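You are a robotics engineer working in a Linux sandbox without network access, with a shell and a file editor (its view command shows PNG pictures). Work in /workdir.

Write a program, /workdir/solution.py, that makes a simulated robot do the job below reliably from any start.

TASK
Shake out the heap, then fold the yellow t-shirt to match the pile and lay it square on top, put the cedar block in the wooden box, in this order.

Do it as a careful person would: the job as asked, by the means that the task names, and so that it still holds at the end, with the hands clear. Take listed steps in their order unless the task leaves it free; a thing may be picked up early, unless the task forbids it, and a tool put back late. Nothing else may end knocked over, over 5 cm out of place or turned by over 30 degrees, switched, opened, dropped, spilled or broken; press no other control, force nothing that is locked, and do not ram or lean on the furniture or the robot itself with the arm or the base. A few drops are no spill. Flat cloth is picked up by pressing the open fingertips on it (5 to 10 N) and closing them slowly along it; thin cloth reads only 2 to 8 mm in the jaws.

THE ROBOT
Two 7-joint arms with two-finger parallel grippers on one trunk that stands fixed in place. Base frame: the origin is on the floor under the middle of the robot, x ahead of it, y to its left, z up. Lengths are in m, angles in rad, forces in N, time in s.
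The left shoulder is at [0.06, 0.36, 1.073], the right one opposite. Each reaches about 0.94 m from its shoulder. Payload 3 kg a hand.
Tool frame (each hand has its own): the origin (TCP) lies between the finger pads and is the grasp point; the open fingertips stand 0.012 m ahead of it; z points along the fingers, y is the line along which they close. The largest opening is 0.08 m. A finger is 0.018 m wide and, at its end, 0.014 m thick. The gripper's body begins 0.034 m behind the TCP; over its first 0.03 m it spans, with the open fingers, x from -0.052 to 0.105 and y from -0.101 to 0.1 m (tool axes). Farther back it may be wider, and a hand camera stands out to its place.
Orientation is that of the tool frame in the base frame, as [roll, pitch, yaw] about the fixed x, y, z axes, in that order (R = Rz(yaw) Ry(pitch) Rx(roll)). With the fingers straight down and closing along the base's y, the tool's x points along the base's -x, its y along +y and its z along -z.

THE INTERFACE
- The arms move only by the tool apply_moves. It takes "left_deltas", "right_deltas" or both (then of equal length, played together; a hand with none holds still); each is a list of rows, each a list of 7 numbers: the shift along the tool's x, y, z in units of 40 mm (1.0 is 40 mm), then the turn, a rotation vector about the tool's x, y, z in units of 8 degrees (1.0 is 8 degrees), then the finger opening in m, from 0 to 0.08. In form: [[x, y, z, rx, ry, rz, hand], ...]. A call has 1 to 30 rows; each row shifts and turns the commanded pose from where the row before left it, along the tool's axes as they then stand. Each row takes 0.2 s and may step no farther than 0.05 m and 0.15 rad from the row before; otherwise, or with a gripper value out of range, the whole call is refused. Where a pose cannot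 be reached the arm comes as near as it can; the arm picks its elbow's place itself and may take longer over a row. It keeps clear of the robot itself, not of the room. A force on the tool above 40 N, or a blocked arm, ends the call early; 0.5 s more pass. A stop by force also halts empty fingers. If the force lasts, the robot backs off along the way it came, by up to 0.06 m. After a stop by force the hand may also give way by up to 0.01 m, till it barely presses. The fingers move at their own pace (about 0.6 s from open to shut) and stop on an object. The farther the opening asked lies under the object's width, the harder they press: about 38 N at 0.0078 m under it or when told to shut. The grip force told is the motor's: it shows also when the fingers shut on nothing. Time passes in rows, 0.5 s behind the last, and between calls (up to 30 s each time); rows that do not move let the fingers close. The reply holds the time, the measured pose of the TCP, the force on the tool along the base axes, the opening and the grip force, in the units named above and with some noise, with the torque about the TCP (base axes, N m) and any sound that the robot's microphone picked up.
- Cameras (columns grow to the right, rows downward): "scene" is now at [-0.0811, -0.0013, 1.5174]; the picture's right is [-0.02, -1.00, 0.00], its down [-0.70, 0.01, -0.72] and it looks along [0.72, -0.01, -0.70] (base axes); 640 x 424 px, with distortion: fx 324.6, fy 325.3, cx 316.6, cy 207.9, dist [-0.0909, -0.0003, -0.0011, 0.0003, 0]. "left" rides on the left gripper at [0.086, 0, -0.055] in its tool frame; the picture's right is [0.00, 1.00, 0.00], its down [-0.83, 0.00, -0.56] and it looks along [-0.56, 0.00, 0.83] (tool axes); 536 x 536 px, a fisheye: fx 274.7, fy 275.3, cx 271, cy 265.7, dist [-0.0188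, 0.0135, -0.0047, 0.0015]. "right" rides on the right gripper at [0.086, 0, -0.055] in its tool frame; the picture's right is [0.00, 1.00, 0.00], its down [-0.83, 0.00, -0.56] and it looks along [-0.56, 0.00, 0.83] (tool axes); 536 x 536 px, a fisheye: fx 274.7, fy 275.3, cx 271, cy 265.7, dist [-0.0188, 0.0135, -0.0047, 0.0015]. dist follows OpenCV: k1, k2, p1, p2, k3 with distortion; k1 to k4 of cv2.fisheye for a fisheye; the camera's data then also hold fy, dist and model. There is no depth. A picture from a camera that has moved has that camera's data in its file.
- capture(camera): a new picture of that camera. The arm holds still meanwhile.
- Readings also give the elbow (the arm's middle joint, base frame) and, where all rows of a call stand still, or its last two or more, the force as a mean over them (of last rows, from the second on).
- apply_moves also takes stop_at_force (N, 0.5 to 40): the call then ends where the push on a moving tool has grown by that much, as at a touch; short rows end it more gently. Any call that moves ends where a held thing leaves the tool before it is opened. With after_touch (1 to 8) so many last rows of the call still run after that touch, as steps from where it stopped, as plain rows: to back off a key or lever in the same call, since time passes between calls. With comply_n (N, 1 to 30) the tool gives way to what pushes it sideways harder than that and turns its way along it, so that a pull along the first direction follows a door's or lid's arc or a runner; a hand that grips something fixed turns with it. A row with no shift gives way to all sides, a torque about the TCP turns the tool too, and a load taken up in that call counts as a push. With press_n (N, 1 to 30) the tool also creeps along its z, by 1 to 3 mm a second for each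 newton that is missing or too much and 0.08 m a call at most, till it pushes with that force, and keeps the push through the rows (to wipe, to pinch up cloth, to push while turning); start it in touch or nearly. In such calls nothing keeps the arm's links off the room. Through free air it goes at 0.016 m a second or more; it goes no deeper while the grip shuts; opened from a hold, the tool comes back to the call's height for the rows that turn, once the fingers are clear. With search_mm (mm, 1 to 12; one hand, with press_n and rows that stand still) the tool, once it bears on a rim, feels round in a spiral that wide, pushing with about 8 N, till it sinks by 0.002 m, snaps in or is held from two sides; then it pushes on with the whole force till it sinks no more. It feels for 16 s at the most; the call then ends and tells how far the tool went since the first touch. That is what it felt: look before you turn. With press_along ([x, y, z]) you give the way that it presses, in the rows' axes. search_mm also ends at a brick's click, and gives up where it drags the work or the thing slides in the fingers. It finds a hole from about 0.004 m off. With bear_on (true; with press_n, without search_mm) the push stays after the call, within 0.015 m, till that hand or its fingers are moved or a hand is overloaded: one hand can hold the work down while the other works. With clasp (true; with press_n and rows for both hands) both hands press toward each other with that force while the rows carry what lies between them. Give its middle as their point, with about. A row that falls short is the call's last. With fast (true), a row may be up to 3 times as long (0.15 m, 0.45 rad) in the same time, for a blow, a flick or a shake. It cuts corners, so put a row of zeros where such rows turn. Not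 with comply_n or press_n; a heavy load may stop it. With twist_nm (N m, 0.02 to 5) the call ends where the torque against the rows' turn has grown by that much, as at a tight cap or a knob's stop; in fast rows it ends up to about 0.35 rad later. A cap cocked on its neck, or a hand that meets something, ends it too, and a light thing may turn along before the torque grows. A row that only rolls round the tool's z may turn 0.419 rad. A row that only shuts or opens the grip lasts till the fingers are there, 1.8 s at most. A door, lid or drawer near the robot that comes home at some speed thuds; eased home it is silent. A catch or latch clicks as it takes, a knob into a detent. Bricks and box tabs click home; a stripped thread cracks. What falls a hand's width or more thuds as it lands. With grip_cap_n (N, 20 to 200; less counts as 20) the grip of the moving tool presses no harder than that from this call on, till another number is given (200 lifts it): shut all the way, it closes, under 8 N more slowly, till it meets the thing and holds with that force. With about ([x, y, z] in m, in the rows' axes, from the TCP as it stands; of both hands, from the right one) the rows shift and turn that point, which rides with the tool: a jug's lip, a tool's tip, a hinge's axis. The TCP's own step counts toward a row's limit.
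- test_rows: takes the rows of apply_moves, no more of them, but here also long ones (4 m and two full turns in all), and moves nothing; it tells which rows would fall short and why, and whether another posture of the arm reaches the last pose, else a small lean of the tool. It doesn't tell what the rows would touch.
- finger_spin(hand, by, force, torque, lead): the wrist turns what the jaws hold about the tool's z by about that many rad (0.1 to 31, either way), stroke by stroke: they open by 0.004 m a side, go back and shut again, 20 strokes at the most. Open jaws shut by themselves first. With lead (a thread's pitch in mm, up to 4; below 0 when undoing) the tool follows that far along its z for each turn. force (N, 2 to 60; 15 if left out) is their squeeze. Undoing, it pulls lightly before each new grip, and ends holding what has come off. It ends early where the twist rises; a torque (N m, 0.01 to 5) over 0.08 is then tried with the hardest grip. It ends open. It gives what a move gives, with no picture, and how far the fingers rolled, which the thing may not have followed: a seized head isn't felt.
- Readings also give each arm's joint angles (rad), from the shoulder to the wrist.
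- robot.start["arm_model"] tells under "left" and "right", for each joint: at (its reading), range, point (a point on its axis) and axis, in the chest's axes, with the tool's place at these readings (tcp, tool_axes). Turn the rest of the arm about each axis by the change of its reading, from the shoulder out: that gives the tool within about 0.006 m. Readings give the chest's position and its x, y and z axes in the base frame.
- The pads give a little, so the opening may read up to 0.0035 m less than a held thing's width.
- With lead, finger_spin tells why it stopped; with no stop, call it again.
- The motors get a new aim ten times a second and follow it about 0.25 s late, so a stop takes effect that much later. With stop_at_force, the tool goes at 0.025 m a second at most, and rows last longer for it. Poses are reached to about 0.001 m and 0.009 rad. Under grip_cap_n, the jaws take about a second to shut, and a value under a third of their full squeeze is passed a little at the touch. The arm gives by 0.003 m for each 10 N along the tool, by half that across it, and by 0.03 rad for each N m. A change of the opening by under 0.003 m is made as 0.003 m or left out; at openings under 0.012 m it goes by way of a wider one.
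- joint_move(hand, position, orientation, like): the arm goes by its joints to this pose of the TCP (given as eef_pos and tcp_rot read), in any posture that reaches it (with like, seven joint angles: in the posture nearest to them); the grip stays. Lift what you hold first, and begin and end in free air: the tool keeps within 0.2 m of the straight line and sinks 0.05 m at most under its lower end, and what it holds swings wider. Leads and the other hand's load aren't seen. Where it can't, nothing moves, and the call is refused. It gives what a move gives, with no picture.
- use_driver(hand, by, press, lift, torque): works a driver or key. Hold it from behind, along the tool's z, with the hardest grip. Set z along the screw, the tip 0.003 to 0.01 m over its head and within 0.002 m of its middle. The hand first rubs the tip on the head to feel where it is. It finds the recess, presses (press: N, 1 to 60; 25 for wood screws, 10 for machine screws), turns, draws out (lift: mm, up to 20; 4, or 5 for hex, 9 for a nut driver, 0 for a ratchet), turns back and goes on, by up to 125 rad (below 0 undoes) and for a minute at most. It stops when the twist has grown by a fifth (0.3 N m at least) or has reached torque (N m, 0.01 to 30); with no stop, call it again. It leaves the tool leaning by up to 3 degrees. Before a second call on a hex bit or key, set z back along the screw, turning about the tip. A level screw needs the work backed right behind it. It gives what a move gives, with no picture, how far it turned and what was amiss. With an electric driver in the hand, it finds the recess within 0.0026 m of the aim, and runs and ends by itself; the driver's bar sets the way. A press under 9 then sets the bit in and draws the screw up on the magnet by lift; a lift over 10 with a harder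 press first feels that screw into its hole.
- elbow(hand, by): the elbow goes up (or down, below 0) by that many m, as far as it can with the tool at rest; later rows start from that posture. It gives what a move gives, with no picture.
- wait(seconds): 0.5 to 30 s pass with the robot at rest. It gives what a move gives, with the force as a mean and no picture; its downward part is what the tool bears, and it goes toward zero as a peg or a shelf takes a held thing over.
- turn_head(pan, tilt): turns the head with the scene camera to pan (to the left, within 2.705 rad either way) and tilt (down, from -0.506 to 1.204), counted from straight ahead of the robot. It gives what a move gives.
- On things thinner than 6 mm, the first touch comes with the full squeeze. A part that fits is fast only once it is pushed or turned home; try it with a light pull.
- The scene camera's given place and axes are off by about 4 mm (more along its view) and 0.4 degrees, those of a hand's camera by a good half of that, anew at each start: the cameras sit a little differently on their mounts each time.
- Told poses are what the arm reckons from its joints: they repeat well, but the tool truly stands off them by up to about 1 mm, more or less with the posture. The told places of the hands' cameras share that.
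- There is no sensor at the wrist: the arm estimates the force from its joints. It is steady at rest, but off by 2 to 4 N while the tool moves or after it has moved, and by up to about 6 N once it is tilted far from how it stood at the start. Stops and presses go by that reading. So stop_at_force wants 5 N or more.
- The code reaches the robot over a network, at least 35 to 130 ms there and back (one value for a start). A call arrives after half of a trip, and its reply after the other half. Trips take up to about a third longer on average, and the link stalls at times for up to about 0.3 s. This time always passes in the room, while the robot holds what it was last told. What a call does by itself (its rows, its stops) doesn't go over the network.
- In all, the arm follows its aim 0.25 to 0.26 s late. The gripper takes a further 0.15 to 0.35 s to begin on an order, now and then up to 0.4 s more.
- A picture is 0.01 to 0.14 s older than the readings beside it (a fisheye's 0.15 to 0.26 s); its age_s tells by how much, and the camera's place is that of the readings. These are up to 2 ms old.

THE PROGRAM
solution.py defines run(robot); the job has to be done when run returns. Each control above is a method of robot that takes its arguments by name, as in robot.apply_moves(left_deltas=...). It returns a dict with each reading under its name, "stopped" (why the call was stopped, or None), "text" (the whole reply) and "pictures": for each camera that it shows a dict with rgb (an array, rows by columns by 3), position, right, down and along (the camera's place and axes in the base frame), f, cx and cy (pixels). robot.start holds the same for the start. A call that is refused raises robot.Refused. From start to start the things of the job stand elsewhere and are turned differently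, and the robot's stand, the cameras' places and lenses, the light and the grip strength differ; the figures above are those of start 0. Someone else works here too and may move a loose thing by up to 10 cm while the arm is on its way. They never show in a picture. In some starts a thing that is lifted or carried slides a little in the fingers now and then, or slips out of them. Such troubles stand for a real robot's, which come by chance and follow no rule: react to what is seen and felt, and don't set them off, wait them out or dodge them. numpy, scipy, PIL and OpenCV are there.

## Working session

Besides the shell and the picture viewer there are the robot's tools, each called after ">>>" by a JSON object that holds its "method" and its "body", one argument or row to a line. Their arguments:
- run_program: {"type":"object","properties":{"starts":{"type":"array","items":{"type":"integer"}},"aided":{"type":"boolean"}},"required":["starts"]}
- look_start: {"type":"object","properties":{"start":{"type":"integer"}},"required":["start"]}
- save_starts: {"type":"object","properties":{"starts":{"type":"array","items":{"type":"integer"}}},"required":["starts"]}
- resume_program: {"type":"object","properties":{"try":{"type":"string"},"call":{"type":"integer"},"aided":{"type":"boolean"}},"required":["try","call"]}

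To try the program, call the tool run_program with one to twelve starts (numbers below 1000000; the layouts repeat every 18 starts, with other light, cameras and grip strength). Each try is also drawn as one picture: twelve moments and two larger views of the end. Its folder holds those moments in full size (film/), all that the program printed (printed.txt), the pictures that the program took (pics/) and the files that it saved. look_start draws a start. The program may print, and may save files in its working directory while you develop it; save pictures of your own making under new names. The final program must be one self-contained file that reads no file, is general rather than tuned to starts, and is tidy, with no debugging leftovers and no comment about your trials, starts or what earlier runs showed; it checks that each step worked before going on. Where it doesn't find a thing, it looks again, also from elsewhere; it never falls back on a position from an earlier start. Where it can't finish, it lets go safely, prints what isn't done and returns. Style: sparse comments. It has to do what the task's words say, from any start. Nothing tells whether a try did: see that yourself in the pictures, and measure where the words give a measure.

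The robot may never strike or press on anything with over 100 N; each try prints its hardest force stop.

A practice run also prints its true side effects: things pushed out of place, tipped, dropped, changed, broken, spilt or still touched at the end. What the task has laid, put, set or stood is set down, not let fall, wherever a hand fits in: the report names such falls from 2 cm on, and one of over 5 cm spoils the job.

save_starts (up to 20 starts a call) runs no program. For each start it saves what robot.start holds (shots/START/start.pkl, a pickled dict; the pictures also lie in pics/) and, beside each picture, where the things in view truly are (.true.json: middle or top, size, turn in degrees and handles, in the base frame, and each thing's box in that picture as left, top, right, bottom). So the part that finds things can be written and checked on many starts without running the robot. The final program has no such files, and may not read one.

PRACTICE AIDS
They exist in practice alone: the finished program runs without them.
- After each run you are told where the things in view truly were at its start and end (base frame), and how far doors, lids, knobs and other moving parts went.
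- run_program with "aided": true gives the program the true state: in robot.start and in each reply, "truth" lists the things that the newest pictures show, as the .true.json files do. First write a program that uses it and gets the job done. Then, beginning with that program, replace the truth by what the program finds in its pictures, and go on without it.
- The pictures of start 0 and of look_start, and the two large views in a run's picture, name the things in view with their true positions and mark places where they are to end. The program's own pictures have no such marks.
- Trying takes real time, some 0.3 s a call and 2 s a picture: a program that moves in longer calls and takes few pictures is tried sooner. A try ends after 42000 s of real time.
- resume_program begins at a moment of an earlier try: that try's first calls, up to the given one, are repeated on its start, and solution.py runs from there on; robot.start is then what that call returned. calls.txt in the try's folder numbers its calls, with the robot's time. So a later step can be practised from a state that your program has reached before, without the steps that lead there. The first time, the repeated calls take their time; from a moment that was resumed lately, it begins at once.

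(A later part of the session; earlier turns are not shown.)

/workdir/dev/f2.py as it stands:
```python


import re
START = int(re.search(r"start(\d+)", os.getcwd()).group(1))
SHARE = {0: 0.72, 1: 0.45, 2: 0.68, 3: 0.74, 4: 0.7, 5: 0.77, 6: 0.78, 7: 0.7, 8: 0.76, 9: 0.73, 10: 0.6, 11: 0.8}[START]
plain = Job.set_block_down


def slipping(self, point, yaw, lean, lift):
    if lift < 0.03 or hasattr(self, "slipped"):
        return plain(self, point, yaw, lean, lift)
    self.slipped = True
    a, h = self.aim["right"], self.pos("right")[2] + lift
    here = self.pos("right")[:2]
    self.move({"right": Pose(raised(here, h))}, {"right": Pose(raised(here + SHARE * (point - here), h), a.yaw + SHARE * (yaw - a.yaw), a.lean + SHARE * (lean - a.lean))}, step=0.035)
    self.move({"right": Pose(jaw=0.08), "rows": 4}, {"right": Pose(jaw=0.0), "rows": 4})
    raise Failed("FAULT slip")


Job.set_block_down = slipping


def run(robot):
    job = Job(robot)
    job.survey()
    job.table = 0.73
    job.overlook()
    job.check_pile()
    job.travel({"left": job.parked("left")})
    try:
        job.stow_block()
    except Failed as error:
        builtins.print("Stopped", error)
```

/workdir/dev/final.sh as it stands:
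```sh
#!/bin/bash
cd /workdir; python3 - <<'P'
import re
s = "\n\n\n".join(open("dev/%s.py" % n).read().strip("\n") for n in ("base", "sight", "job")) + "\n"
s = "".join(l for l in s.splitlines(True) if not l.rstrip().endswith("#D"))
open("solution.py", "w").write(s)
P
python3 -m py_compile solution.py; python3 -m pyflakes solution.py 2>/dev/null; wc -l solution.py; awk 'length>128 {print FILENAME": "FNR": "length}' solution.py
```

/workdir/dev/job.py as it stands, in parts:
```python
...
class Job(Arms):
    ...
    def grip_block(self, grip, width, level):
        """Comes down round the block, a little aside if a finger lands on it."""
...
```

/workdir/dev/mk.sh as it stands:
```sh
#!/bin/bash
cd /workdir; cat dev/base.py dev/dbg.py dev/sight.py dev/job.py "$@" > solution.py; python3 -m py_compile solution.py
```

```bash
cd /workdir; cat dev/job.py
```

```text
class Failed(Exception):
    pass


class Missed(Failed):
    """A pinch that caught nothing."""


def pair(x, y, z, half, yaw=None, lean=None, jaw=None):
    """Mirrored poses for both hands."""
    return {h: Pose(vec(x, y + SIDE[h] * half, z), None if yaw is None else -SIDE[h] * yaw, lean, jaw) for h in HANDS}


class Job(Arms):
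    def __init__(self, robot):
        super().__init__(robot)
        self.wood, self.view = {}, None

    # Moving and looking

    def move(self, *legs, **options):
        stopped = self.go(*legs, **options)
        if stopped:
            raise Failed(stopped)

    def travel(self, *legs):
        self.move(*legs, step=0.09, fast=True)

    def touch(self, hand, z, step=0.02):
        """Goes down until the tool meets something, or to z."""
        return self.go({hand: Pose(raised(self.pos(hand)[:2], z))}, step=step, stop_at_force=5)

    def unwind(self, hand):
        """Repeated reaching winds the shoulder toward its stop. Turns it back, with the tool ending where it is."""
        if abs(self.state[hand + "_joint angles"][0]) > 1.1:
            with suppress(self.robot.Refused):
                self.call("joint_move", hand=hand, position=list(self.state[hand + "_eef_pos"]),
                          orientation=list(self.state[hand + "_tcp_rot"]), like=list(self.robot.start[hand + "_joint angles"]))
            say(self, "unwound " + hand)  #D

    def look(self, camera):
        view = View(self.call("capture", camera=camera)["pictures"][camera], self.wood.get(camera, 0.0))
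        keep(self, camera)  #D
        return view

    def holds(self, hand):
        return self.aim[hand].jaw == 0.0 and self.width(hand) > 0.0008

    def check_holds(self, *hands):
        if not all(map(self.holds, hands)):
            raise Failed("the cloth is not in the fingers")

    def pinch(self, grips, level, press=7):
        self.travel({h: g._replace(at=raised(g.at, level + 0.09)) for h, g in grips.items()})
        self.move({h: Pose(raised(g.at, level + 0.04)) for h, g in grips.items()},
                  {**{h: Pose(raised(g.at, level + 0.019)) for h, g in grips.items()}, "step": 0.012})
        self.gather(list(grips), press)

    def gather(self, hands, press=7):
        self.move({**{h: Pose() for h in hands}, "rows": 3}, {h: Pose(jaw=0.0) for h in hands}, press_n=press)
        say(self, "pinched")  #D
        if not all(map(self.holds, hands)):
            raise Missed("the pinch caught no cloth")

    def persist(self, step):
        """Repeats a step, with its looking, while its pinch misses."""
        for _ in range(2):
            try:
                return step()
            except Missed:
                self.release(*HANDS, jaw=0.05)
        return step()

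    def release(self, *hands, jaw=0.03):
        self.move({**{h: Pose(jaw=jaw) for h in hands}, "rows": 3})

    def shake(self, *hands, swing=0.09):
        high = {h: Pose(self.pos(h)) for h in hands}
        low = {h: Pose(self.pos(h) - swing * UP) for h in hands}
        self.move(*[low, low, high, high] * 2, {**high, "rows": 3}, step=0.14, fast=True)

    def parked(self, hand):
        return Pose(vec(self.edge - 0.02, self.lane + SIDE[hand] * 0.33, self.table + 0.34), 0.0, UPRIGHT, 0.08)

    def above(self, xy, height=0.32):
        return Pose(raised(xy, self.table + height), 0.0, UPRIGHT, 0.08)

    def stand_clear(self, poses):
        """Up and away from the cloth first, then to the poses."""
        rise = {h: Pose(raised(self.pos(h)[:2], max(self.pos(h)[2], self.table + 0.14))) for h in poses}
        self.travel(rise, poses, {h: Pose() for h in poses})
        for hand in poses:
            if self.pos(hand)[2] > self.table + 0.3:
                self.unwind(hand)

    def overlook(self):
        self.stand_clear({"left": self.above(vec(self.edge + 0.11, self.lane)),
                          "right": self.above(vec(self.edge + 0.11, min(self.pile.middle[1], self.lane - 0.33)))})
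        return self.look("left")

    def outline(self, view, height=0.006):
        plan = Plan(view, (self.edge, self.edge + 0.5), (self.lane - 0.35, self.lane + 0.35), self.table + height)
        points = plan.xy[plan.mask(shirt)]
        if len(points) < 2000:
            raise Failed("the shirt does not lie between basket and box")
        return points

    # The table

    def survey(self):
        self.call("turn_head", pan=0.0, tilt=0.65)
        for ahead, aside in ((0.0, 0.0), (0.08, -0.14), (0.0, 0.16), (-0.08, -0.2)):
            self.travel(pair(0.62 + ahead, aside - 0.04, 1.12, 0.26, 0.0, UPRIGHT, 0.08), {h: Pose() for h in HANDS})
            views = {camera: self.look(camera) for camera in ("scene", "left", "right")}
            eyes = views["left"], views["right"]
            ys = (aside - 0.25, aside + 0.25)
            self.table = table_height(eyes, (0.55, 0.95), ys)
            self.edge = np.mean([table_edge(view, self.table, ys) for view in eyes])
            for camera, view in views.items():
                plan = Plan(view, (self.edge + 0.02, self.edge + 0.3), (-0.5, 0.4), self.table, 0.005)
                self.wood[camera] = view.wood = np.median(plan.tint[plan.seen], 0) + view.wood
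            xs = (self.edge, self.edge + 0.55)
            self.pile = find_patch(eyes[1], green, xs, (-0.8, 0.3), self.table + 0.04, (0.02, 0.1))
            if self.pile:
                self.rise = pile_top(eyes, self.pile, self.table) - self.table
            if self.pile and self.find_pile(eyes[1]):
                plan = Plan(eyes[0], xs, (self.pile.middle[1], 0.9), self.table)
                basket = plan.xy[plan.mask(pink)]
                wall = max(self.box.point(ahead, self.box.size[1] / 2)[1] for ahead in (-0.1, 0.1))
                self.basket = basket[:, 1].min() - 0.02 if len(basket) > 500 else wall + 0.6
                self.lane = wall + 0.232 + 0.3 * max(self.basket - wall - 0.49, 0.0)
                print("survey", *np.round([self.table, self.edge, self.rise, wall, self.lane, self.basket], 3))  #D
                self.view = eyes[0]
                return
        raise Failed("the pile was not found")

    def find_pile(self, view):
        pile = find_patch(view, green, *around(self.pile.middle, 0.3), self.table + self.rise - 0.006, (0.02, 0.1))
        if pile:
            self.pile, self.box = pile, find_box(view, pile, self.table + 0.04)
        print("pile", pile and (pile.middle, pile.angle, pile.size))  #D
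        return pile

    def check_pile(self):
        for ahead, aside in ((-0.05, 0.0), (-0.08, -0.12), (0.0, 0.0)):
            if self.find_pile(self.look("right")):
                return
            self.stand_clear({"right": self.above(self.pile.middle + vec(ahead, aside), 0.4)})
        raise Failed("the pile is not in view")

    # From the heap to a hold by both sleeves

    def cuff_in(self, view, expected, trust):
        """The best cuff in view, favouring one at the expected place and avoiding one at the basket."""
        def bias(points):
            return trust * (np.linalg.norm(points - expected, axis=1) < 0.04) - 0.2 * (points[:, 1] > self.basket - 0.035)

        plan = Plan(view, (self.edge, self.edge + 0.5), (self.lane - 0.6, self.lane + 0.5), self.table + 0.003)
        mask = plan.mask(shirt)
        found = find_cuff(plan, mask, bias) if plan.area(mask) > 0.005 else None
        print("cuff", found)  #D
        return found

    def cuff_grip(self, hand, point, inward):
        """The turn from closing square to the cuff that suits the wrist and keeps the hand off the basket."""
        def cost(option):
            yaw, turn = option
            body = np.array([(x, y) for x in (-0.105, 0.052) for y in (-0.1, 0.1)]) @ frame(yaw)
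            over = max(point[1] + body[:, 1].max() + 0.004 - self.basket, 0.0)
            return abs(turn + 20) + 5000 * over + 50 * max(8 - wrist_room(hand, raised(point, self.table), yaw), 0.0)

        turns = np.arange(-180.0, 180.0, 3.0)
        return min(((inward - 90 + turn + k, turn) for turn in turns for k in (-360, 0, 360)), key=cost)

    def pinch_cuff(self, hand, point, yaw):
        in_box = (abs(self.box.local(point)) < self.box.size / 2 + 0.04).all()
        level = self.table + self.rise * in_box
        self.move({hand: Pose(raised(point, level + 0.105), yaw)})
        self.touch(hand, level + 0.002)
        say(self, "touched")  #D
        if self.pos(hand)[2] > level + 0.045:
            raise Missed("something is in the way of the hand")
        self.gather([hand])

    def pick_up(self, divide):
        """Pinches the shirt by a cuff, with the left hand if that lies left of divide.

        Returns the hand and the yaw at which the other sleeve will hang toward the robot."""
        view, self.view = self.view, None
        target, looks = vec(0.0, 0.0), 0
        for aside in (0.0, 0.0, -0.25, 0.0, 0.15, 0.0, 0.0, 0.0):
            found = view and self.cuff_in(view, target, 0.05 * max(looks - 1, 0))
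            if not found:
                spot = vec(self.edge + 0.1, max(self.lane + aside, -0.1))
                self.stand_clear({"left": self.above(spot, 0.42), "right": self.parked("right")})
                view, looks = self.look("left"), 0
                continue
            score, middle, inward = found
            point = middle + 0.026 * toward(inward)
            if looks and np.linalg.norm(point - target) < 0.025:
                yaw, turn = self.cuff_grip(hand, point, inward)
                self.pinch_cuff(hand, point, yaw)
                if score > 0.75 and abs(self.pos(hand)[2] - 0.017 - self.table) < 0.012:
                    self.table = self.pos(hand)[2] - 0.017
                return hand, turn - 90.0 + 30.0 * SIDE[hand]
            hand, target, looks = "left" if point[1] > divide else "right", point, looks + 1
            yaw, _ = self.cuff_grip(hand, point, inward)
            self.stand_clear({hand: Pose(raised(point, self.table + 0.15), yaw, UPRIGHT, 0.05),
                              OTHER[hand]: self.parked(OTHER[hand])})
            view = self.look(hand)
        raise Failed("no cuff of the yellow shirt was found")

    def change_hands(self, hand):
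        """Lays the held cuff on the table, where the other hand pinches it."""
        self.lay_down()
        point, other = self.pos(hand)[:2], OTHER[hand]
        self.stand_clear({hand: self.parked(hand)})
        self.travel({other: Pose(raised(point, self.table + 0.15), -90.0 * SIDE[other], UPRIGHT, 0.06)})
        self.pinch_cuff(other, point, None)
        return other, -90.0 * SIDE[other]

    def hang(self, holder, yaw, shake):
        """Holds the shirt up. Returns where the other hand can take its low tip, and whether the print shows."""
        taker, s = OTHER[holder], SIDE[holder]
        top = vec(self.edge + 0.08, self.lane + 0.02 * s, self.table + 0.6)
        yaw = max((wrap(yaw) + k for k in (-360, 0, 360)), key=lambda option: wrist_room(holder, top, option))
        yaw += s * max(-wrist_room(holder, top, yaw) + 8, 0.0) * np.sign(-45 - s * (yaw - heading(top - SHOULDER[holder])))
        watch = Pose(top + vec(-0.07, -0.27 * s, -0.27), 75.0 * s, 60 * toward(75.0 * s), 0.08)
        if shake:
            self.travel({holder: Pose(raised(self.pos(holder)[:2], max(self.pos(holder)[2], self.table + 0.3)))},
                        {holder: Pose(top, yaw, UPRIGHT), taker: watch})
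            self.unwind(taker)
            self.shake(holder)
        else:
            self.move({holder: Pose(top, yaw)})
        self.check_holds(holder)
        self.call("wait", seconds=0.5)
        views = self.look("scene"), self.look(taker)
        body = hanging_body(views, self.pos(holder), self.table + 0.04)
        if len(body) < 100:
            raise Failed("the shirt is not seen hanging")
        front = curtain(views[0], top).front + curtain(views[1], top, 0.0).front
        print("hang yaw %.0f print %.4f" % (yaw, front))  #D
        return hanging_tip(body, toward(-150.0 * s)), front > 0.0016

    def take_tip(self, taker, tip):
        yaw = -75.0 * SIDE[taker]
        way = raised(toward(yaw), 0.0)
        tip = tip - vec(0.006, 0.0, 0.0)
        self.move({taker: Pose(tip - 0.12 * way, yaw, 60 * toward(yaw), 0.064)},
                  {taker: Pose(tip + 0.015 * way), "step": 0.035})
        self.move({taker: Pose(jaw=0.0)})
        say(self, "took tip")  #D

    def drop_hold(self, hand):
        """One hand lets go, while the other goes on holding the shirt."""
        self.release(hand, jaw=0.08)
        self.travel({hand: Pose(self.pos(hand) + vec(-0.05, 0.12 * SIDE[hand], 0.0))})

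    def stretch_out(self, holder, span):
        """Spreads the shirt between the hands and shakes it. Returns how it hangs, if that is by both sleeves."""
        x, z = self.edge + 0.05, self.table + 0.46
        slant = pair(x, self.lane, z, 0.35 * span, 85.0, UPRIGHT)
        self.move({h: pose._replace(at=pose.at + 0.27 * span * SIDE[holder] * SIDE[h] * UP) for h, pose in slant.items()},
                  pair(x, self.lane, z, 0.49 * span, 90.0))
        self.shake(*HANDS, swing=0.07)
        cloth = curtain(self.look("scene"), vec(x, self.lane, z))
        print("curtain %.3f %.3f %.3f %.4f" % cloth)  #D
        return cloth if all(map(self.holds, HANDS)) and 0.24 < cloth.depth < 0.38 and cloth.width > 0.283 else None

    def open_out(self, holder, yaw):
        """Takes the low tip with the free hand until that is the other sleeve and the print faces away.

        Returns half the span and the hang."""
        retries, aimed, turns = 5, False, chain((185.0, -45.0), repeat(95.0))
        for _ in range(12):
            taker = OTHER[holder]
            tip, facing = self.hang(holder, yaw, True)
            if not facing and not aimed:
                yaw += next(turns) * SIDE[holder]
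                tip, _ = self.hang(holder, yaw, False)
            reach = tip - self.pos(holder)
            span = np.linalg.norm(reach)
            print("tip", tip, "span %.3f" % span)  #D
            self.take_tip(taker, tip)
            aimed = not self.holds(taker) and np.linalg.norm(reach[:2]) > 0.05
            cloth = self.holds(taker) and self.stretch_out(holder, span)
            if cloth and cloth.front < 0.0015:
                return 0.49 * span, cloth
            if aimed:
                yaw += wrap(-165.0 * SIDE[holder] - heading(reach))
            elif not cloth and self.holds(taker):
                retries -= 1
                if not (self.holds(holder) and retries >= 0 and 0.385 < span < 0.46):
                    holder, taker, yaw, retries = taker, holder, -75.0 * SIDE[taker], 0
            self.drop_hold(taker)
            if cloth:
                (holder, yaw), retries = self.change_hands(holder), 5
        raise Failed("the shirt did not hang open")

    # Folding

    def lay_hem(self, half, cloth):
        """Draws the shirt over the table's edge, so that its hem lies flat."""
        x, y, z = self.edge, self.lane - np.clip(cloth.aside + 0.005, -0.03, 0.045), self.table
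< truncated lines 308-342 >
...self.move(pair(far - 0.02, y, z + 0.47, half), step=0.07, fast=True)
        self.move(pair(far, y, z + 0.45, half), pair(far - 0.43, y, z + 0.035, half), pair(x - 0.185, y, z + 0.035, half))
        self.check_holds(*HANDS)
        self.look("scene")  #D
        self.move(pair(x - 0.145, y, z + 0.09, half), pair(x - 0.045, y, z + 0.165, half), pair(x + 0.025, y, z + 0.155, half),
                  pair(x + 0.148, y, z + 0.03, half), step=0.04)
        self.check_holds(*HANDS)
        self.release(*HANDS, jaw=0.035)
        self.move({h: Pose(self.pos(h) + vec(0.012, 0.0, 0.015)) for h in HANDS},
                  {h: Pose(self.pos(h) + vec(0.02, 0.0, 0.06)) for h in HANDS}, step=0.025)

    def body(self):
        """The shirt folded in half: its outline, the x of its near edge and the y of its left side."""
        points = self.outline(self.overlook())
        near, far = np.percentile(points[:, 0], [0.5, 99.5])
        right, left = np.percentile(points[points[:, 0] < near + 0.035, 1], [1, 99])
        print("body near %.3f len %.3f width %.3f left %.3f out %.3f %.3f" % (near, far - near, left - right, left, points[:, 1].min() - left, points[:, 1].max() - left))  #D
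        if not (0.19 < far - near < 0.255 and 0.19 < left - right < 0.36):
            raise Failed("the shirt did not fold cleanly")
        return points, near, right, left

    def fold_side(self, x, side, middle):
        """Turns the right side over like a page, led by its sleeve."""
        wall = self.box.point(self.box.local(vec(x, side))[0], self.box.size[1] / 2)[1]
        start = max(side - 0.022, wall + 0.05)
        self.travel({"left": self.parked("left"), "right": Pose(vec(x, start, self.table + 0.2), 0.0)})
        self.pinch({"right": Pose(vec(x, start), 0.0, UPRIGHT, 0.04)}, self.table + 0.002, 8)
        end = 2 * middle - start - 0.156
        radius = (end - start) / 2
        arc = ((0.055, 0.35, 3), (0.22, 0.7, 11), (0.46, 0.8, 20), (0.74, 0.62, 30), (1.0, 0.25, 33))
        self.move(*[{"right": Pose(vec(x, start + k * (end - start), self.table + 0.02 + z * radius), lean=lean * toward(-90))}
                    for k, z, lean in arc], step=0.035)
        self.check_holds("right")
        self.release("right")
        self.move({"right": Pose(self.pos("right") + vec(0.0, 0.02, 0.035))})

    def pinch_fold(self):
        """Folds the right side in and pinches the middle of that fold. Returns its distance from the near edge."""
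        points, near, right, left = self.body()
        for _ in range(2):
            if left - right > 0.28:
                self.fold_side(near + 0.09, right, left - 0.161)
                points, near, right, left = self.body()
        if left - right > 0.28:
            raise Failed("the side did not fold")
        self.check_pile()
        x = near + 0.108
        fold = np.percentile(points[abs(points[:, 0] - x) < 0.03, 1], 1)
        print("fold %.3f" % (left - 0.161 - fold))  #D
        self.travel({"left": self.parked("left"), "right": Pose(vec(x, fold - 0.03, self.table + 0.2))})
        self.pinch({"right": Pose(vec(x, fold + 0.012), 0.0, 14 * toward(90), 0.048)}, self.table + 0.006, 9)
        return x - near

    def turn_onto_pile(self, along):
        """Draws the shirt across the pile by its folded side and turns it back over its trailing side."""
        pile, top, start = self.pile, self.table + self.rise, self.pos("right")
        ahead = along - pile.size[0] / 2 + 0.005

        def over(left, height, lean):
            return {"right": Pose(raised(pile.point(ahead, left), top + height), pile.angle, lean * pile.axes[1])}

        self.move({"right": Pose(start + 0.05 * UP)}, over(pile.local(start[:2])[1] - 0.06, 0.07, 14),
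                  over(0.0, 0.1, 14), over(-0.2, 0.12, 14))
        self.check_holds("right")
        self.move(over(-0.163, 0.148, 8), over(-0.108, 0.16, 0), over(-0.033, 0.14, -10),
                  over(0.027, 0.095, -22), over(0.072, 0.035, -38), step=0.035)
        self.check_holds("right")
        self.release("right", jaw=0.035)
        self.move({"right": Pose(self.pos("right") + raised(0.04 * pile.axes[1], 0.04))})

    def on_pile(self):
        """The shirt's rectangle, and how far its near, right, far and left edges stand out from those of the pile."""
        self.stand_clear({"right": self.above(self.pile.middle + vec(-0.02, 0.0), 0.36)})
        level = self.table + self.rise + 0.012
        patch = find_patch(self.look("right"), shirt, *around(self.pile.middle, 0.35), level, (0.01, 0.2))
        if not patch:
            raise Failed("the shirt is not on the pile")
        low, high = np.percentile(self.pile.local(patch.points), [1.5, 98.5], axis=0) / 0.97
        edges = np.concatenate([-low, high]) - np.tile(self.pile.size, 2) / 2 - vec(0.0, 0.003, 0.008, 0.003)
        print("placed", edges, patch.size, patch.angle - self.pile.angle, "out %.3f" % loose_end(patch))  #D
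        return patch, edges

    def press_on(self, point, yaw):
        """Sets the two open fingertips lightly on the shirt on the pile."""
        top = self.table + self.rise
        self.travel({"right": Pose(raised(point, top + 0.08), yaw, UPRIGHT, 0.08)})
        self.move({"right": Pose(raised(point, top + 0.04))}, step=0.02)
        self.touch("right", top + 0.012)
        say(self, "pressed")  #D

    def pat_flat(self, patch):
        self.press_on(patch.middle, patch.angle + 180.0)
        top = self.table + self.rise
        level = np.clip(self.pos("right")[2] + 0.001, top + 0.018, top + 0.027)
        legs = [{"right": Pose(raised(patch.middle, level + 0.043))}]
        for ahead in np.linspace(-0.085, 0.085, 5):
            for left in (-0.028, 0.028):
                high, low = ({"right": Pose(raised(patch.point(ahead, left), level + z))} for z in (0.043, 0.0))
                legs += [high, {**low, "step": 0.025}, low, high]
        self.move(*legs, step=0.06, fast=True)

    def square_up(self):
        """Slides the shirt under two fingertips until it lies square on the pile, and pats it flat."""
        patch, edges = self.on_pile()
        for _ in range(2):
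            shift, turn = (edges[:2] - edges[2:]) / 2, self.pile.angle - patch.angle
            if abs(shift).max() < 0.009 and abs(turn) < 6:
                break
            self.press_on(patch.middle, patch.angle)
            goal = self.pos("right") + raised(1.5 * shift @ self.pile.axes, 0.0)
            self.move({"right": Pose(goal, self.pile.angle)}, step=0.01)
            self.move({"right": Pose(self.pos("right") + 0.05 * UP)}, step=0.025)
            patch, edges = self.on_pile()
        self.pat_flat(patch)
        patch, edges = self.on_pile()
        self.stand_clear({"left": Pose(vec(self.edge - 0.02, self.pile.middle[1] + 0.26, self.table + 0.13), -60.0, 25 * toward(-60), 0.08), "right": self.parked("right")._replace(at=vec(0.6, self.pile.middle[1] - 0.15, 1.1))})  #D
        self.look("left")  #D
        self.stand_clear({"left": self.parked("left")})  #D
        if abs(edges).max() > 0.025 or abs(edges[:2] + edges[2:]).max() > 0.03:
            raise Failed("the shirt does not match the pile")
        if loose_end(patch) > 0.017:
            raise Failed("a loose end sticks out")

    def lay_down(self):
        """Lays whatever cloth is held on the free part of the table and opens the fingers."""
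        held = [h for h in HANDS if self.holds(h)]
        free = [h for h in HANDS if h not in held]
        if free:
            self.go({**{h: Pose(jaw=0.06) for h in free}, "rows": 3})
            self.go({h: Pose(self.pos(h) + 0.06 * UP) for h in free}, {h: self.parked(h) for h in free})
        if held:
            half = 0.135 * (len(held) == 2)
            yaw = None if len(held) == 1 else 90.0
            legs = [pair(self.edge + x, self.lane, self.table + z, half, yaw, UPRIGHT)
                    for x, z in ((0.1, 0.5), (0.26, 0.36), (0.07, 0.035))]
            self.go({h: Pose(self.pos(h) + 0.06 * UP) for h in held}, *[{h: leg[h] for h in held} for leg in legs])
            self.go({**{h: Pose(jaw=0.05) for h in held}, "rows": 3})

    def fold_shirt(self):
        """Begins again from the shirt as it lies whenever a step fails."""
        for divide in (-0.08, *[self.lane] * 3):
            try:
                hand, yaw = self.persist(lambda: self.pick_up(divide))
                self.lay_hem(*self.open_out(hand, yaw))
                self.persist(self.pinch_hem)
                self.fold_in_half()
                self.turn_onto_pile(self.persist(self.pinch_fold))
                return self.square_up()
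            except (Failed, self.robot.Refused) as error:
                print("Folding:", error)
                self.lay_down()
        raise Failed("the yellow t-shirt is not folded on the pile")

    # The block

    def block_in(self, view, xs, ys):
        block = find_patch(view, cedar, (max(xs[0], self.edge + 0.005), xs[1]), ys, self.table + 0.02, (0.001, 0.005), 1.4)
        print("block", block and (block.middle, block.angle, block.size))  #D
        return block

    def find_block(self):
        """Finds the block and looks at it from straight above. Returns it with the yaw that closes on its ends."""
        for ahead, aside in ((0.08, -0.15), (0.0, -0.25), (0.16, -0.05), (0.05, 0.2)):
            self.stand_clear({"right": self.above(vec(self.edge + ahead, self.box.middle[1] + aside), 0.36)})
            block = self.block_in(self.look("right"), (self.edge, self.edge + 0.5), self.box.middle[1] + vec(-0.55, 0.45))
            for _ in range(3):
                if not block:
                    break
                yaw = block.angle + 90.0 * (block.size[0] > block.size[1])
                if self.in_box(block) or np.linalg.norm(self.pos("right")[:2] - 0.07 * toward(yaw) - block.middle) < 0.02:
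                    return block, yaw
                self.stand_clear({"right": self.above(block.middle + 0.07 * toward(yaw), 0.15)._replace(yaw=yaw)})
                block = self.block_in(self.look("right"), *around(block.middle, 0.17))
        raise Failed("the cedar block was not found")

    def off_box(self, points):
        """How far points lie outside the middle line of the box's wall."""
        return (abs(self.box.local(points)) - self.box.size / 2).max(-1)

    def in_box(self, block):
        return self.off_box(block.middle) < -0.008

    def room(self, grip):
        """How far the open fingers, all between them and the low side of a leaning hand stay from the box."""
        points = [(x, y * (grip.jaw / 2 + 0.028)) for x in (-0.011, 0.011) for y in np.linspace(-1, 1, 9)]
        if grip.lean.any():
            points += [(-0.105, -0.05), (-0.105, 0.05)]
        return self.off_box(grip.at + np.array(points) @ frame(grip.yaw)).min()

    def grip_block(self, grip, width, level):
        """Comes down round the block, a little aside if a finger lands on it."""
        self.move({"right": grip._replace(at=raised(grip.at, level + 0.075))}, step=0.07, fast=True)
        for aside in (0.0, 0.005, -0.005):
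            self.move({"right": Pose(raised(grip.at + aside * toward(grip.yaw + 90), level + 0.05))}, step=0.02)
            if not self.touch("right", level + 0.019, 0.003) or self.pos("right")[2] < level + 0.024:
                self.move({"right": Pose(jaw=0.0)})
                say(self, "block grip")  #D
                if abs(self.width("right") - width) < 0.01:
                    return
                self.release("right", jaw=grip.jaw)
                break
            say(self, "finger on block")  #D
            self.move({"right": Pose(self.pos("right") + 0.012 * UP)})
        self.move({"right": Pose(self.pos("right") + 0.04 * UP)})
        raise Failed("the block was missed")

    def set_block_down(self, point, yaw, lean, lift):
        held, height = self.width("right"), self.pos("right")[2] + lift
        self.move({"right": Pose(raised(self.pos("right")[:2], height))}, {"right": Pose(raised(point, height), yaw, lean)},
                  {"right": Pose(raised(point, self.table + 0.036)), "step": 0.02}, step=0.035)
        if self.width("right") < held - 0.01:
            raise Failed("the block slipped out")

    def let_block_go(self):
        if self.aim["right"].jaw == 0.0 and self.width("right") > 0.015:
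            self.touch("right", self.table + 0.012, 0.003)
            say(self, "block down")  #D
        self.go({"right": Pose(jaw=0.08), "rows": 3})
        self.go({"right": Pose(self.pos("right") + 0.08 * UP)}, step=0.03)

    def move_block(self, block, yaw):
        """Takes the block to the strip beside the pile, held by its ends, so that the hand stays off the shirts.

        One that lies too near the box for that is first set farther off."""
        box, (width, length) = self.box, np.sort(block.size)
        across = min((yaw - 90, yaw + 90), key=lambda option: toward(option) @ (block.middle - box.middle))
        by_ends = [Pose(block.middle - shift * toward(yaw), yaw + turn, 10 * toward(yaw + turn), 0.08)
                   for shift in (0.0, 0.008) for turn in (0.0, -8.0, 8.0, -15.0, 15.0)]
        by_sides = [Pose(block.middle - shift * toward(across), across, UPRIGHT, width + 0.02) for shift in (0.0, 0.012, 0.024)]
        on_rim = self.off_box(block.middle) < 0.008
        grip = by_ends[0] if on_rim else max([by_ends[0], *by_sides, *by_ends], key=lambda option: min(self.room(option), 0.007))
        print("grip", grip, "room %.3f" % self.room(grip), on_rim)  #D
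        if grip.lean.any():
            self.grip_block(grip, length, self.table + 0.036 * on_rim)
            self.set_block_down(box.point(-0.02, -box.size[1] / 2 + 0.028), box.angle + 90, 10 * box.axes[1], 0.05)
        else:
            self.grip_block(grip, width - 0.003, self.table)
            gap = 0.095 + np.linalg.norm(grip.at - block.middle)
            self.set_block_down(box.point(-0.05, -box.size[1] / 2 - gap), 90.0, UPRIGHT, 0.016)

    def stow_block(self):
        for _ in range(9):
            block, yaw = self.find_block()
            if self.in_box(block):
                return
            try:
                self.move_block(block, yaw)
            except (Failed, self.robot.Refused) as error:
                print("Moving the block:", error)
            self.let_block_go()
        raise Failed("the cedar block is not in the box")


def run(robot):
    job = Job(robot)
    steps = {"finding the things": job.survey, "folding the yellow t-shirt onto the pile": job.fold_shirt,
             "putting the cedar block in the box": job.stow_block}
    for done, step in enumerate(steps.values()):
        try:
            step()
        except (Failed, robot.Refused) as error:
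            print("Stopped: %s. Not done: %s." % (error, "; ".join(list(steps)[done:])))
            break
    job.go({h: Pose(raised(job.pos(h)[:2], max(job.pos(h)[2], 1.05)), jaw=0.08) for h in HANDS})
    say(job, "end")  #D
```

```bash
cd /workdir; cat dev/base.py dev/sight.py
```

```text
from collections import namedtuple
from contextlib import suppress
from itertools import chain, repeat

import cv2
import numpy as np
from scipy import ndimage, optimize
from scipy.spatial.transform import Rotation

HANDS = ("left", "right")
SIDE = {"left": 1, "right": -1}
OTHER = {"left": "right", "right": "left"}
SHOULDER = {"left": np.array([0.06, 0.36, 1.073]), "right": np.array([0.06, -0.36, 1.073])}
DOWN = np.diag([-1.0, 1.0, -1.0])
UP = np.array([0.0, 0.0, 1.0])
UPRIGHT = np.zeros(2)


def vec(*a):
    return np.array(a, float)


def unit(v):
    return np.asarray(v, float) / max(np.linalg.norm(v), 1e-9)


def heading(v):
    return float(np.degrees(np.arctan2(v[1], v[0])))


def toward(degrees):
    return vec(np.cos(np.radians(degrees)), np.sin(np.radians(degrees)))


def wrap(degrees):
    return (degrees + 180.0) % 360.0 - 180.0


def tool(yaw, lean):
    """Fingers down and turned by yaw, then tipped toward lean (x, y), by its length in degrees."""
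    tip = Rotation.from_rotvec(np.radians(vec(lean[1], -lean[0], 0.0)))
    return (tip * Rotation.from_euler("z", yaw, degrees=True)).as_matrix() @ DOWN


def stretch(hand, point, lean):
    """Distance from the shoulder to the wrist."""
    z, d = tool(0.0, lean)[:, 2], point - SHOULDER[hand]
    return np.hypot(d @ z - 0.207, np.linalg.norm(d - (d @ z) * z) - 0.088)


def within_reach(hand, point, lean):
    """Tips the fingers outward as far as needed, and failing that draws the point in."""
    out = unit((point - SHOULDER[hand])[:2])
    options = [lean + out * extra for extra in np.arange(0.0, max(70.0 - lean @ out, 1.0), 0.5)]
    for option in options:
        if stretch(hand, point, option) <= 0.70:
            return point, option
    best = min(options, key=lambda option: stretch(hand, point, option))
    return point - vec(1, 0, 0) * 1.3 * max(stretch(hand, point, best) - 0.708, 0.0), best


def wrist_room(hand, point, yaw):
    """Degrees left to the nearer stop of the last joint."""
    turn = SIDE[hand] * (yaw - heading(point - SHOULDER[hand]))
    return min(turn + 208.0, 118.0 - turn)


Pose = namedtuple("Pose", "at yaw lean jaw", defaults=(None,) * 4)


class View:
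    """A picture with its camera."""

    def __init__(self, picture, wood=0.0):
        self.rgb = np.ascontiguousarray(picture["rgb"], np.uint8)
        log = np.log(cv2.GaussianBlur(self.rgb.astype(np.float32), (0, 0), 0.8) + 4.0)
        self.tint, self.wood = np.diff(log, axis=-1), wood
        self.pos = np.array(picture["position"], float)
        self.axes = np.array([picture[k] for k in ("right", "down", "along")], float)
        self.f = vec(picture["f"], picture.get("fy", picture["f"]))
        self.c = vec(picture["cx"], picture["cy"])
        self.dist = np.array(picture.get("dist", [0] * 5), float)
        self.fisheye = picture.get("model") == "fisheye"

    def project(self, points):
        q = (np.asarray(points, float) - self.pos) @ self.axes.T
        x, y, z, d = q[..., 0], q[..., 1], q[..., 2], self.dist
        if self.fisheye:
            r = np.hypot(x, y) + 1e-12
            t = np.arctan2(r, z)
            s = t * (1 + d[0] * t**2 + d[1] * t**4 + d[2] * t**6 + d[3] * t**8) / r
            u, v, seen = x * s, y * s, t < 1.25
        else:
            x, y = x / np.maximum(z, 1e-6), y / np.maximum(z, 1e-6)
            r2 = np.minimum(x * x + y * y, 9.0)
            s = 1 + d[0] * r2 + d[1] * r2**2 + d[4] * r2**3
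            u = x * s + 2 * d[2] * x * y + d[3] * (r2 + 2 * x * x)
            v = y * s + d[2] * (r2 + 2 * y * y) + 2 * d[3] * x * y
            seen = r2 < 2.6
        return np.where(seen[..., None], np.stack([u, v], -1) * self.f + self.c, -1e4)

    def sees(self, points):
        px = self.project(points)
        inside = ((px >= 1) & (px <= vec(*self.rgb.shape[1::-1]) - 2)).all(-1)
        if self.fisheye:
            u, v = np.moveaxis((px - self.c) / self.f, -1, 0)
            inside &= (np.hypot(u, v) < 1.05) & (v < 0.22)
        return inside

    def sample(self, points, image=None):
        px = self.project(points).astype(np.float32)
        return cv2.remap(self.rgb if image is None else image, px[..., 0], px[..., 1], cv2.INTER_LINEAR)


class Arms:
    """Moves in the base frame on top of the robot's row interface."""

    def __init__(self, robot):
        self.robot = robot
        self.state = dict(robot.start)
        self.aim = {h: self.measured(h, 0.08 if self.width(h) > 0.07 else 0.0) for h in HANDS}

    def pos(self, hand):
        return np.array(self.state[hand + "_eef_pos"], float)

    def axes(self, hand):
        return Rotation.from_euler("xyz", self.state[hand + "_tcp_rot"]).as_matrix()

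    def width(self, hand):
        return self.state[hand + "_gripper_width"]

    def measured(self, hand, jaw):
        axes = self.axes(hand)
        lean = unit(axes[:2, 2]) * np.degrees(np.arccos(np.clip(-axes[2, 2], -1, 1)))
        middle = heading(self.pos(hand) - SHOULDER[hand]) - 45.0 * SIDE[hand]
        yaw = heading((tool(0.0, lean) @ DOWN).T @ -axes[:, 0])
        return Pose(self.pos(hand), middle + wrap(yaw - middle), lean, jaw)

    def call(self, name, **args):
        self.state = {**self.state, **getattr(self.robot, name)(**args)}
        return self.state

    def plan(self, legs, step, turn):
        hands = [h for h in HANDS if any(h in leg for leg in legs)]
        now = {h: self.aim[h]._replace(at=self.pos(h)) for h in hands}
        path = []
        for leg in legs:
            goal = {h: Pose(*(a if b is None else b for a, b in zip(now[h], leg.get(h, Pose())))) for h in hands}
            shift = max(np.linalg.norm(goal[h].at - now[h].at) for h in hands)
            angle = max(np.hypot(goal[h].yaw - now[h].yaw, np.linalg.norm(goal[h].lean - now[h].lean)) for h in hands)
            count = int(np.ceil(max(leg.get("rows", 1), shift / leg.get("step", step), angle / turn) - 1e-6))
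            for k in range(1, count + 1):
                path.append({h: Pose(*(a + (b - a) * k / count for a, b in zip(now[h][:3], goal[h][:3])), goal[h].jaw)
                             for h in hands})
            now = goal
        return path

    def rows(self, path, longest, widest):
        """Rows for each hand, and for each row the index of the pose that it heads for."""
        now = {h: (self.pos(h), self.axes(h)) for h in path[0]}
        rows, index = {h: [] for h in now}, []
        for i, poses in enumerate(path):
            moves = {}
            for h, pose in poses.items():
                at, lean = within_reach(h, pose.at, pose.lean)
                moves[h] = at - now[h][0], Rotation.from_matrix(now[h][1].T @ tool(pose.yaw, lean)).as_rotvec()
            parts = int(np.ceil(max(max(np.linalg.norm(s) / longest, np.linalg.norm(t) / widest) for s, t in moves.values())))
            parts = max(parts, 1)
            for _ in range(parts):
                index.append(i)
                for h, (shift, turn) in moves.items():
                    at, axes = now[h]
                    row = (*(axes.T @ shift / parts / 0.04), *(np.degrees(turn) / parts / 8), poses[h].jaw)
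                    rows[h].append([float(v) for v in row])
                    now[h] = at + shift / parts, axes @ Rotation.from_rotvec(turn / parts).as_matrix()
        return rows, index

    def go(self, *legs, step=0.045, **options):
        """Straight legs, each {hand: Pose}, where None keeps a value. Returns why the move stopped, if it did."""
        scale = 3 if options.get("fast") else 1
        path = self.plan(legs, step, 7.5 * scale)
        for _ in range(8):
            rows, index = self.rows(path, 0.0495 * scale, 0.148 * scale)
            count = int(np.ceil(len(index) / np.ceil(len(index) / 30)))
            last = index[count - 1]
            self.call("apply_moves", **{h + "_deltas": r[:count] for h, r in rows.items()}, **options)
            if self.state["stopped"]:
                self.aim.update({h: self.measured(h, pose.jaw) for h, pose in path[last].items()})
                return self.state["stopped"]
            off = [max(np.linalg.norm(within_reach(h, p.at, p.lean)[0] - self.pos(h)) for h, p in poses.items())
                   for poses in path[:last + 1]]
            if off[last] > 0.02 and "press_n" not in options:
                last = int(np.argmin(off))
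            elif count < len(index) and index[count] == last:
                last -= 1
            if last >= 0:
                self.aim.update(path[last])
            path = path[last + 1:]
            if not path:
                return None
        return "out of reach"


def grid(xs, ys, cell):
    return np.stack(np.meshgrid(np.arange(*xs, cell), np.arange(*ys, cell), indexing="ij"), -1)


def raised(xy, z):
    return np.concatenate([xy, np.full(np.shape(xy)[:-1] + (1,), z)], -1)


def around(centre, radius):
    return (centre[0] - radius, centre[0] + radius), (centre[1] - radius, centre[1] + radius)


def parts(mask):
    """The connected parts of a mask, largest first."""
    labels, _ = ndimage.label(mask)
    for k in np.argsort(-np.bincount(labels.ravel(), minlength=2)[1:]):
        yield labels == k + 1


def largest(mask):
    return next(parts(mask))


def convex(mask):
    hull = np.zeros(mask.shape, np.uint8)
    if mask.any():
        cv2.fillConvexPoly(hull, cv2.convexHull(cv2.findNonZero(mask.astype(np.uint8))), 1)
    return hull > 0


# Colours, by their tint relative to that of the table top.
def yellow(a, b):
    return (b < -0.22) & (a > -0.14)


def orange(a, b):
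    return (a < -0.3) & (b < -0.1)


def shirt(a, b):
    return yellow(a, b) | orange(a, b)


def green(a, b):
    return (a > 0.085) & (b > 0.02) & (b < 0.3)


def pink(a, b):
    return (a < -0.02) & (b - a > 0.25) & (b > 0.12)


def cedar(a, b):
    """Red, but not the print on the yellow shirt."""
    return (a < -0.14) & (b < 0.08) & (b > -0.38) & ~convex(largest(ndimage.binary_opening(yellow(a, b))))


class Plan:
    """A picture seen from straight above, on a level plane."""

    def __init__(self, view, xs, ys, z, cell=0.002):
        self.cell, self.origin, self.xy = cell, vec(xs[0], ys[0]), grid(xs, ys, cell)
        points = raised(self.xy, z)
        self.light = np.log(view.sample(points).astype(np.float32).mean(-1) + 4.0)
        self.tint = view.sample(points, view.tint) - view.wood
        self.seen = view.sees(points)

    def masks(self, colour):
        mask = ndimage.binary_opening(colour(*np.moveaxis(self.tint, -1, 0)) & self.seen)
        return map(ndimage.binary_fill_holes, parts(mask))

    def mask(self, colour):
        return next(self.masks(colour))

    def at(self, image, points):
        index = (np.asarray(points, float) - self.origin) / self.cell
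        return ndimage.map_coordinates(image.astype(np.float32), np.moveaxis(index, -1, 0), order=1)

    def area(self, mask):
        return mask.sum() * self.cell**2


def table_height(views, xs, ys):
    """The level at which two pictures agree best."""
    def agreement(z, cell):
        a, b = (Plan(view, xs, ys, z, cell) for view in views)
        both = ndimage.binary_erosion(a.seen & b.seen, iterations=4)
        u, v = (np.tanh((p.light - cv2.GaussianBlur(p.light, (0, 0), 3)) / 0.02)[both] for p in (a, b))
        return u @ v / (np.linalg.norm(u) * np.linalg.norm(v) + 1e-9)

    z = max(np.arange(0.6, 0.9, 0.003), key=lambda z: agreement(z, 0.004))
    return max(np.arange(z - 0.004, z + 0.004, 0.001), key=lambda z: agreement(z, 0.002))


def table_edge(view, z, ys):
    """The x of the near edge: the strongest step that runs all along the table."""
    plan = Plan(view, (0.4, 0.8), ys, z)
    image = np.dstack([plan.light, 2 * plan.tint])
    step = np.linalg.norm(ndimage.uniform_filter1d(image[4:] - image[:-4], 15, axis=1), axis=-1)
    return plan.xy[2 + np.argmax(np.percentile(step, 35, axis=1)), 0, 0]


def frame(angle):
    return np.array([toward(angle), toward(angle + 90)])


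class Patch:
    """The rectangle round some points: its middle, the turn of its axes and its size along them."""

    def __init__(self, points, angle=None):
        def extent(angle):
            return np.percentile(points @ frame(angle).T, [1.5, 98.5], axis=0)

        if angle is None:
            angle = min(np.arange(-45.0, 45.0, 0.5), key=lambda a: np.prod(np.diff(extent(a), axis=0)))
        low, high = extent(angle)
        self.points, self.angle, self.axes = points, angle, frame(angle)
        self.middle, self.size = (low + high) / 2 @ self.axes, (high - low) / 0.97

    def point(self, ahead, left):
        return self.middle + vec(ahead, left) @ self.axes

    def local(self, points):
        return (points - self.middle) @ self.axes.T


def find_patch(view, colour, xs, ys, z, areas, oblong=1.0):
    """The largest patch of that colour that is seen whole and has the right size and shape."""
    plan = Plan(view, xs, ys, z)
    for mask in plan.masks(colour):
        if plan.area(mask) < areas[0]:
            break
        if plan.area(mask) < areas[1] and plan.seen[ndimage.binary_dilation(mask)].all():
            patch = Patch(plan.xy[mask])
            if patch.size.max() >= oblong * patch.size.min():
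                return patch
    return None


def pile_top(views, pile, table):
    """Two pictures agree on the outline half a shirt's thickness under the top."""
    def overlap(z):
        a, b = (Plan(view, *around(pile.middle, 0.2), z, 0.003).mask(green) for view in views)
        return (a & b).sum() / max((a | b).sum(), 1)

    return max(table + np.arange(0.01, 0.12, 0.002), key=overlap) + 0.011


def find_box(view, pile, z):
    """The rim shows as four thin light lines round the pile."""
    plan = Plan(view, *around(pile.middle, 0.32), z)
    reach, along = np.arange(0.0, 0.14, 0.001), np.linspace(-0.09, 0.09, 30)

    def wall(angle, k):
        out, side = frame(angle + 90 * k)
        offsets = pile.size[k % 2] / 2 + reach - 0.004
        line = pile.middle + offsets[:, None, None] * out + along[:, None] * side
        inner, rim, outer = (plan.at(plan.light, line + d * out) for d in (-0.006, 0.0, 0.006))
        ridge = np.median(2 * rim - inner - outer - abs(inner - outer) / 2, axis=1)
        return ridge.max(), offsets[np.argmax(ridge)]

    walls = {a: np.array([wall(a, k) for k in range(4)]) for a in pile.angle + np.arange(-10.0, 10.1, 1.0)}
    angle = max(walls, key=lambda a: walls[a][:, 0].sum())
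    far, left, near, right = walls[angle][:, 1]
    return Patch(pile.middle + grid((-near, far), (-right, left), 0.002).reshape(-1, 2) @ frame(angle), angle)


def find_cuff(plan, mask, bias):
    """The squarest sleeve end on the outline: score, middle of its edge and heading into the cloth."""
    depth = ndimage.distance_transform_edt(mask) - ndimage.distance_transform_edt(~mask)
    side = np.clip(depth * plan.cell / 0.004, -1, 1) * plan.seen
    rim = plan.xy[mask & ~ndimage.binary_erosion(mask)]
    best, extra = (-np.inf, None, None), bias(rim)
    for half in (0.038, 0.042, 0.046):
        def border(margin):
            front = [(-margin, w) for w in np.linspace(-half - margin, half + margin, 11)]
            return np.array(front + [(d, s * (half + margin)) for d in (0.008, 0.016, 0.024) for s in (-1, 1)])

        for angle in np.arange(-180.0, 180.0, 4.0):
            inside, outside = (plan.at(side, rim[:, None] + border(m) @ frame(angle)).mean(1) for m in (-0.005, 0.005))
            score = (inside - outside) / 2 + extra
            if score.max() > best[0]:
                best = (score.max(), rim[np.argmax(score)], angle)
    return best


def hanging_body(views, top, floor):
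    """The points below top that all the pictures show as yellow."""
    xy = grid(*around(top, 0.16), 0.005)
    points = np.stack([raised(xy, z) for z in np.arange(floor, top[2] - 0.05, 0.005)])
    body = np.ones(points.shape[:3], bool)
    for view in views:
        mask = ndimage.binary_opening(yellow(*np.moveaxis(view.tint - view.wood, -1, 0)))
        body[body] = view.sees(points[body])
        u, v = np.round(view.project(points[body])).astype(int).T
        body[body] = mask[v, u]
    return points[largest(body)]


def hanging_tip(body, way):
    """A place to hold, on the low tip that lies farthest along way."""
    low = body[body[:, 2] < np.percentile(body[:, 2], 0.2) + 0.04]
    tip = low[np.argmax(low[:, :2] @ way * 0.5 - low[:, 2])]
    near = body[(np.linalg.norm(body[:, :2] - tip[:2], axis=1) < 0.03) & (abs(body[:, 2] - tip[2]) < 0.03)]
    return vec(*near[:, :2].mean(0), near[:, 2].min() + 0.027)


Curtain = namedtuple("Curtain", "depth width aside front")


def curtain(view, top, across=90.0):
    """How far the shirt hangs below top, its width and middle near the bottom, and the area of print that shows."""
    plane = grid((-0.3, 0.3), (-0.55, 0.02), 0.004)
    points = top + plane @ np.array([raised(toward(across), 0.0), UP])
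    a, b = np.moveaxis(view.sample(points, view.tint) - view.wood, -1, 0)
    cloth = ndimage.binary_fill_holes(largest(ndimage.binary_opening(yellow(a, b) & view.sees(points))))
    low = int(np.argmax(cloth.sum(0) > 5))
    row = plane[cloth[:, min(low + 14, cloth.shape[1] - 1)], 0, 0]
    front = ndimage.binary_opening(convex(cloth) & orange(a, b))
    return Curtain(-plane[0, low, 1], 0.004 * len(row), row.sum() / max(len(row), 1), front.sum() * 0.004**2)


def loose_end(patch):
    """How far anything sticks out from the left or right side."""
    across = patch.local(patch.points)[:, 1]
    low, high = np.percentile(across, [10, 90])
    return abs(across - (low + high) / 2).max() - (high - low) / 1.6
```

```bash
cd /workdir; python3 - <<'P'
s=open('dev/job.py').read()
old="            self.grip_block(grip, length, self.table + 0.036 * on_rim)\n"
new="            self.grip_block(grip, length * (1 - 0.2 * on_rim), self.table + 0.036 * on_rim)\n"
assert old in s
s=s.replace(old,new)
old='''        One that lies too near the box for that is first set farther off."""'''
new='''        One that lies too near the box for that is first set farther off. One up on the rim looks longer than it is."""'''
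assert old in s
s=s.replace(old,new)
open('dev/job.py','w').write(s)
P
dev/mk.sh dev/f2.py; sed -n 300,345p dev/job.py
```

```text
                (holder, yaw), retries = self.change_hands(holder), 5
        raise Failed("the shirt did not hang open")

    # Folding

    def lay_hem(self, half, cloth):
        """Draws the shirt over the table's edge, so that its hem lies flat."""
        x, y, z = self.edge, self.lane - np.clip(cloth.aside + 0.005, -0.03, 0.045), self.table
        more = cloth.depth - 0.285
        self.move(pair(x - 0.08, y, z + 0.42 + more, half), pair(x - 0.08, y, z + 0.26 + more, half),
                  pair(x + 0.08, y, z + 0.24 + more, half), pair(x + 0.235 + more, y, z + 0.14, half),
                  pair(x + 0.265 + more, y, z + 0.09, 0.14))
        self.check_holds(*HANDS)
        self.release(*HANDS, jaw=0.05)

    def pinch_hem(self):
        points = self.outline(self.overlook(), 0.003)
        points = points[points[:, 0] < points[:, 0].min() + 0.1]
        corners = {h: points[np.argmax(points @ vec(-1, SIDE[h]))] for h in HANDS}
        hem = corners["left"] - corners["right"]
        print("hem", corners, np.linalg.norm(hem))  #D
        if not 0.275 < np.linalg.norm(hem) < 0.35:
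            raise Failed("the hem does not lie straight")
        if corners["left"][1] > self.basket - 0.06:
            raise Failed("the hem lies too near the basket")
        axes = frame(heading(hem) - 90)
        grips = {h: Pose(corners[h] + vec(0.014, -0.019 * SIDE[h]) @ axes, -90.0 * SIDE[h], UPRIGHT, 0.045) for h in HANDS}
        self.pinch(grips, self.table)

    def fold_in_half(self):
        """Lays the shirt out flat on its front, collar away, then lays the hem on the shoulders."""
        y, z = self.lane, self.table
        half = np.linalg.norm(self.pos("left") - self.pos("right")) / 2 + 0.003
        line = self.pile.middle[0] - np.tan(np.radians(self.pile.angle)) * (y - self.pile.middle[1])
        x = np.clip(line - 0.105, self.edge + 0.04, max(self.edge + 0.04, 0.66))
        far = min(x + 0.37, 0.93)
        self.move(pair(self.edge + 0.08, y, z + 0.27, half), pair(self.edge + 0.1, y, z + 0.48, half), step=0.07, fast=True)
        self.check_holds(*HANDS)
        cloth = curtain(self.look("scene"), vec(self.edge + 0.1, y, z + 0.48))
        print("hh %.3f %.3f %.3f %.4f" % cloth)  #D
        if cloth.front < 0.0005:
            raise Failed("the shirt hangs the wrong way round")
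        self.move(pair(far - 0.02, y, z + 0.47, half), step=0.07, fast=True)
        self.move(pair(far, y, z + 0.45, half), pair(far - 0.43, y, z + 0.035, half), pair(x - 0.185, y, z + 0.035, half))
        self.check_holds(*HANDS)
        self.look("scene")  #D
```

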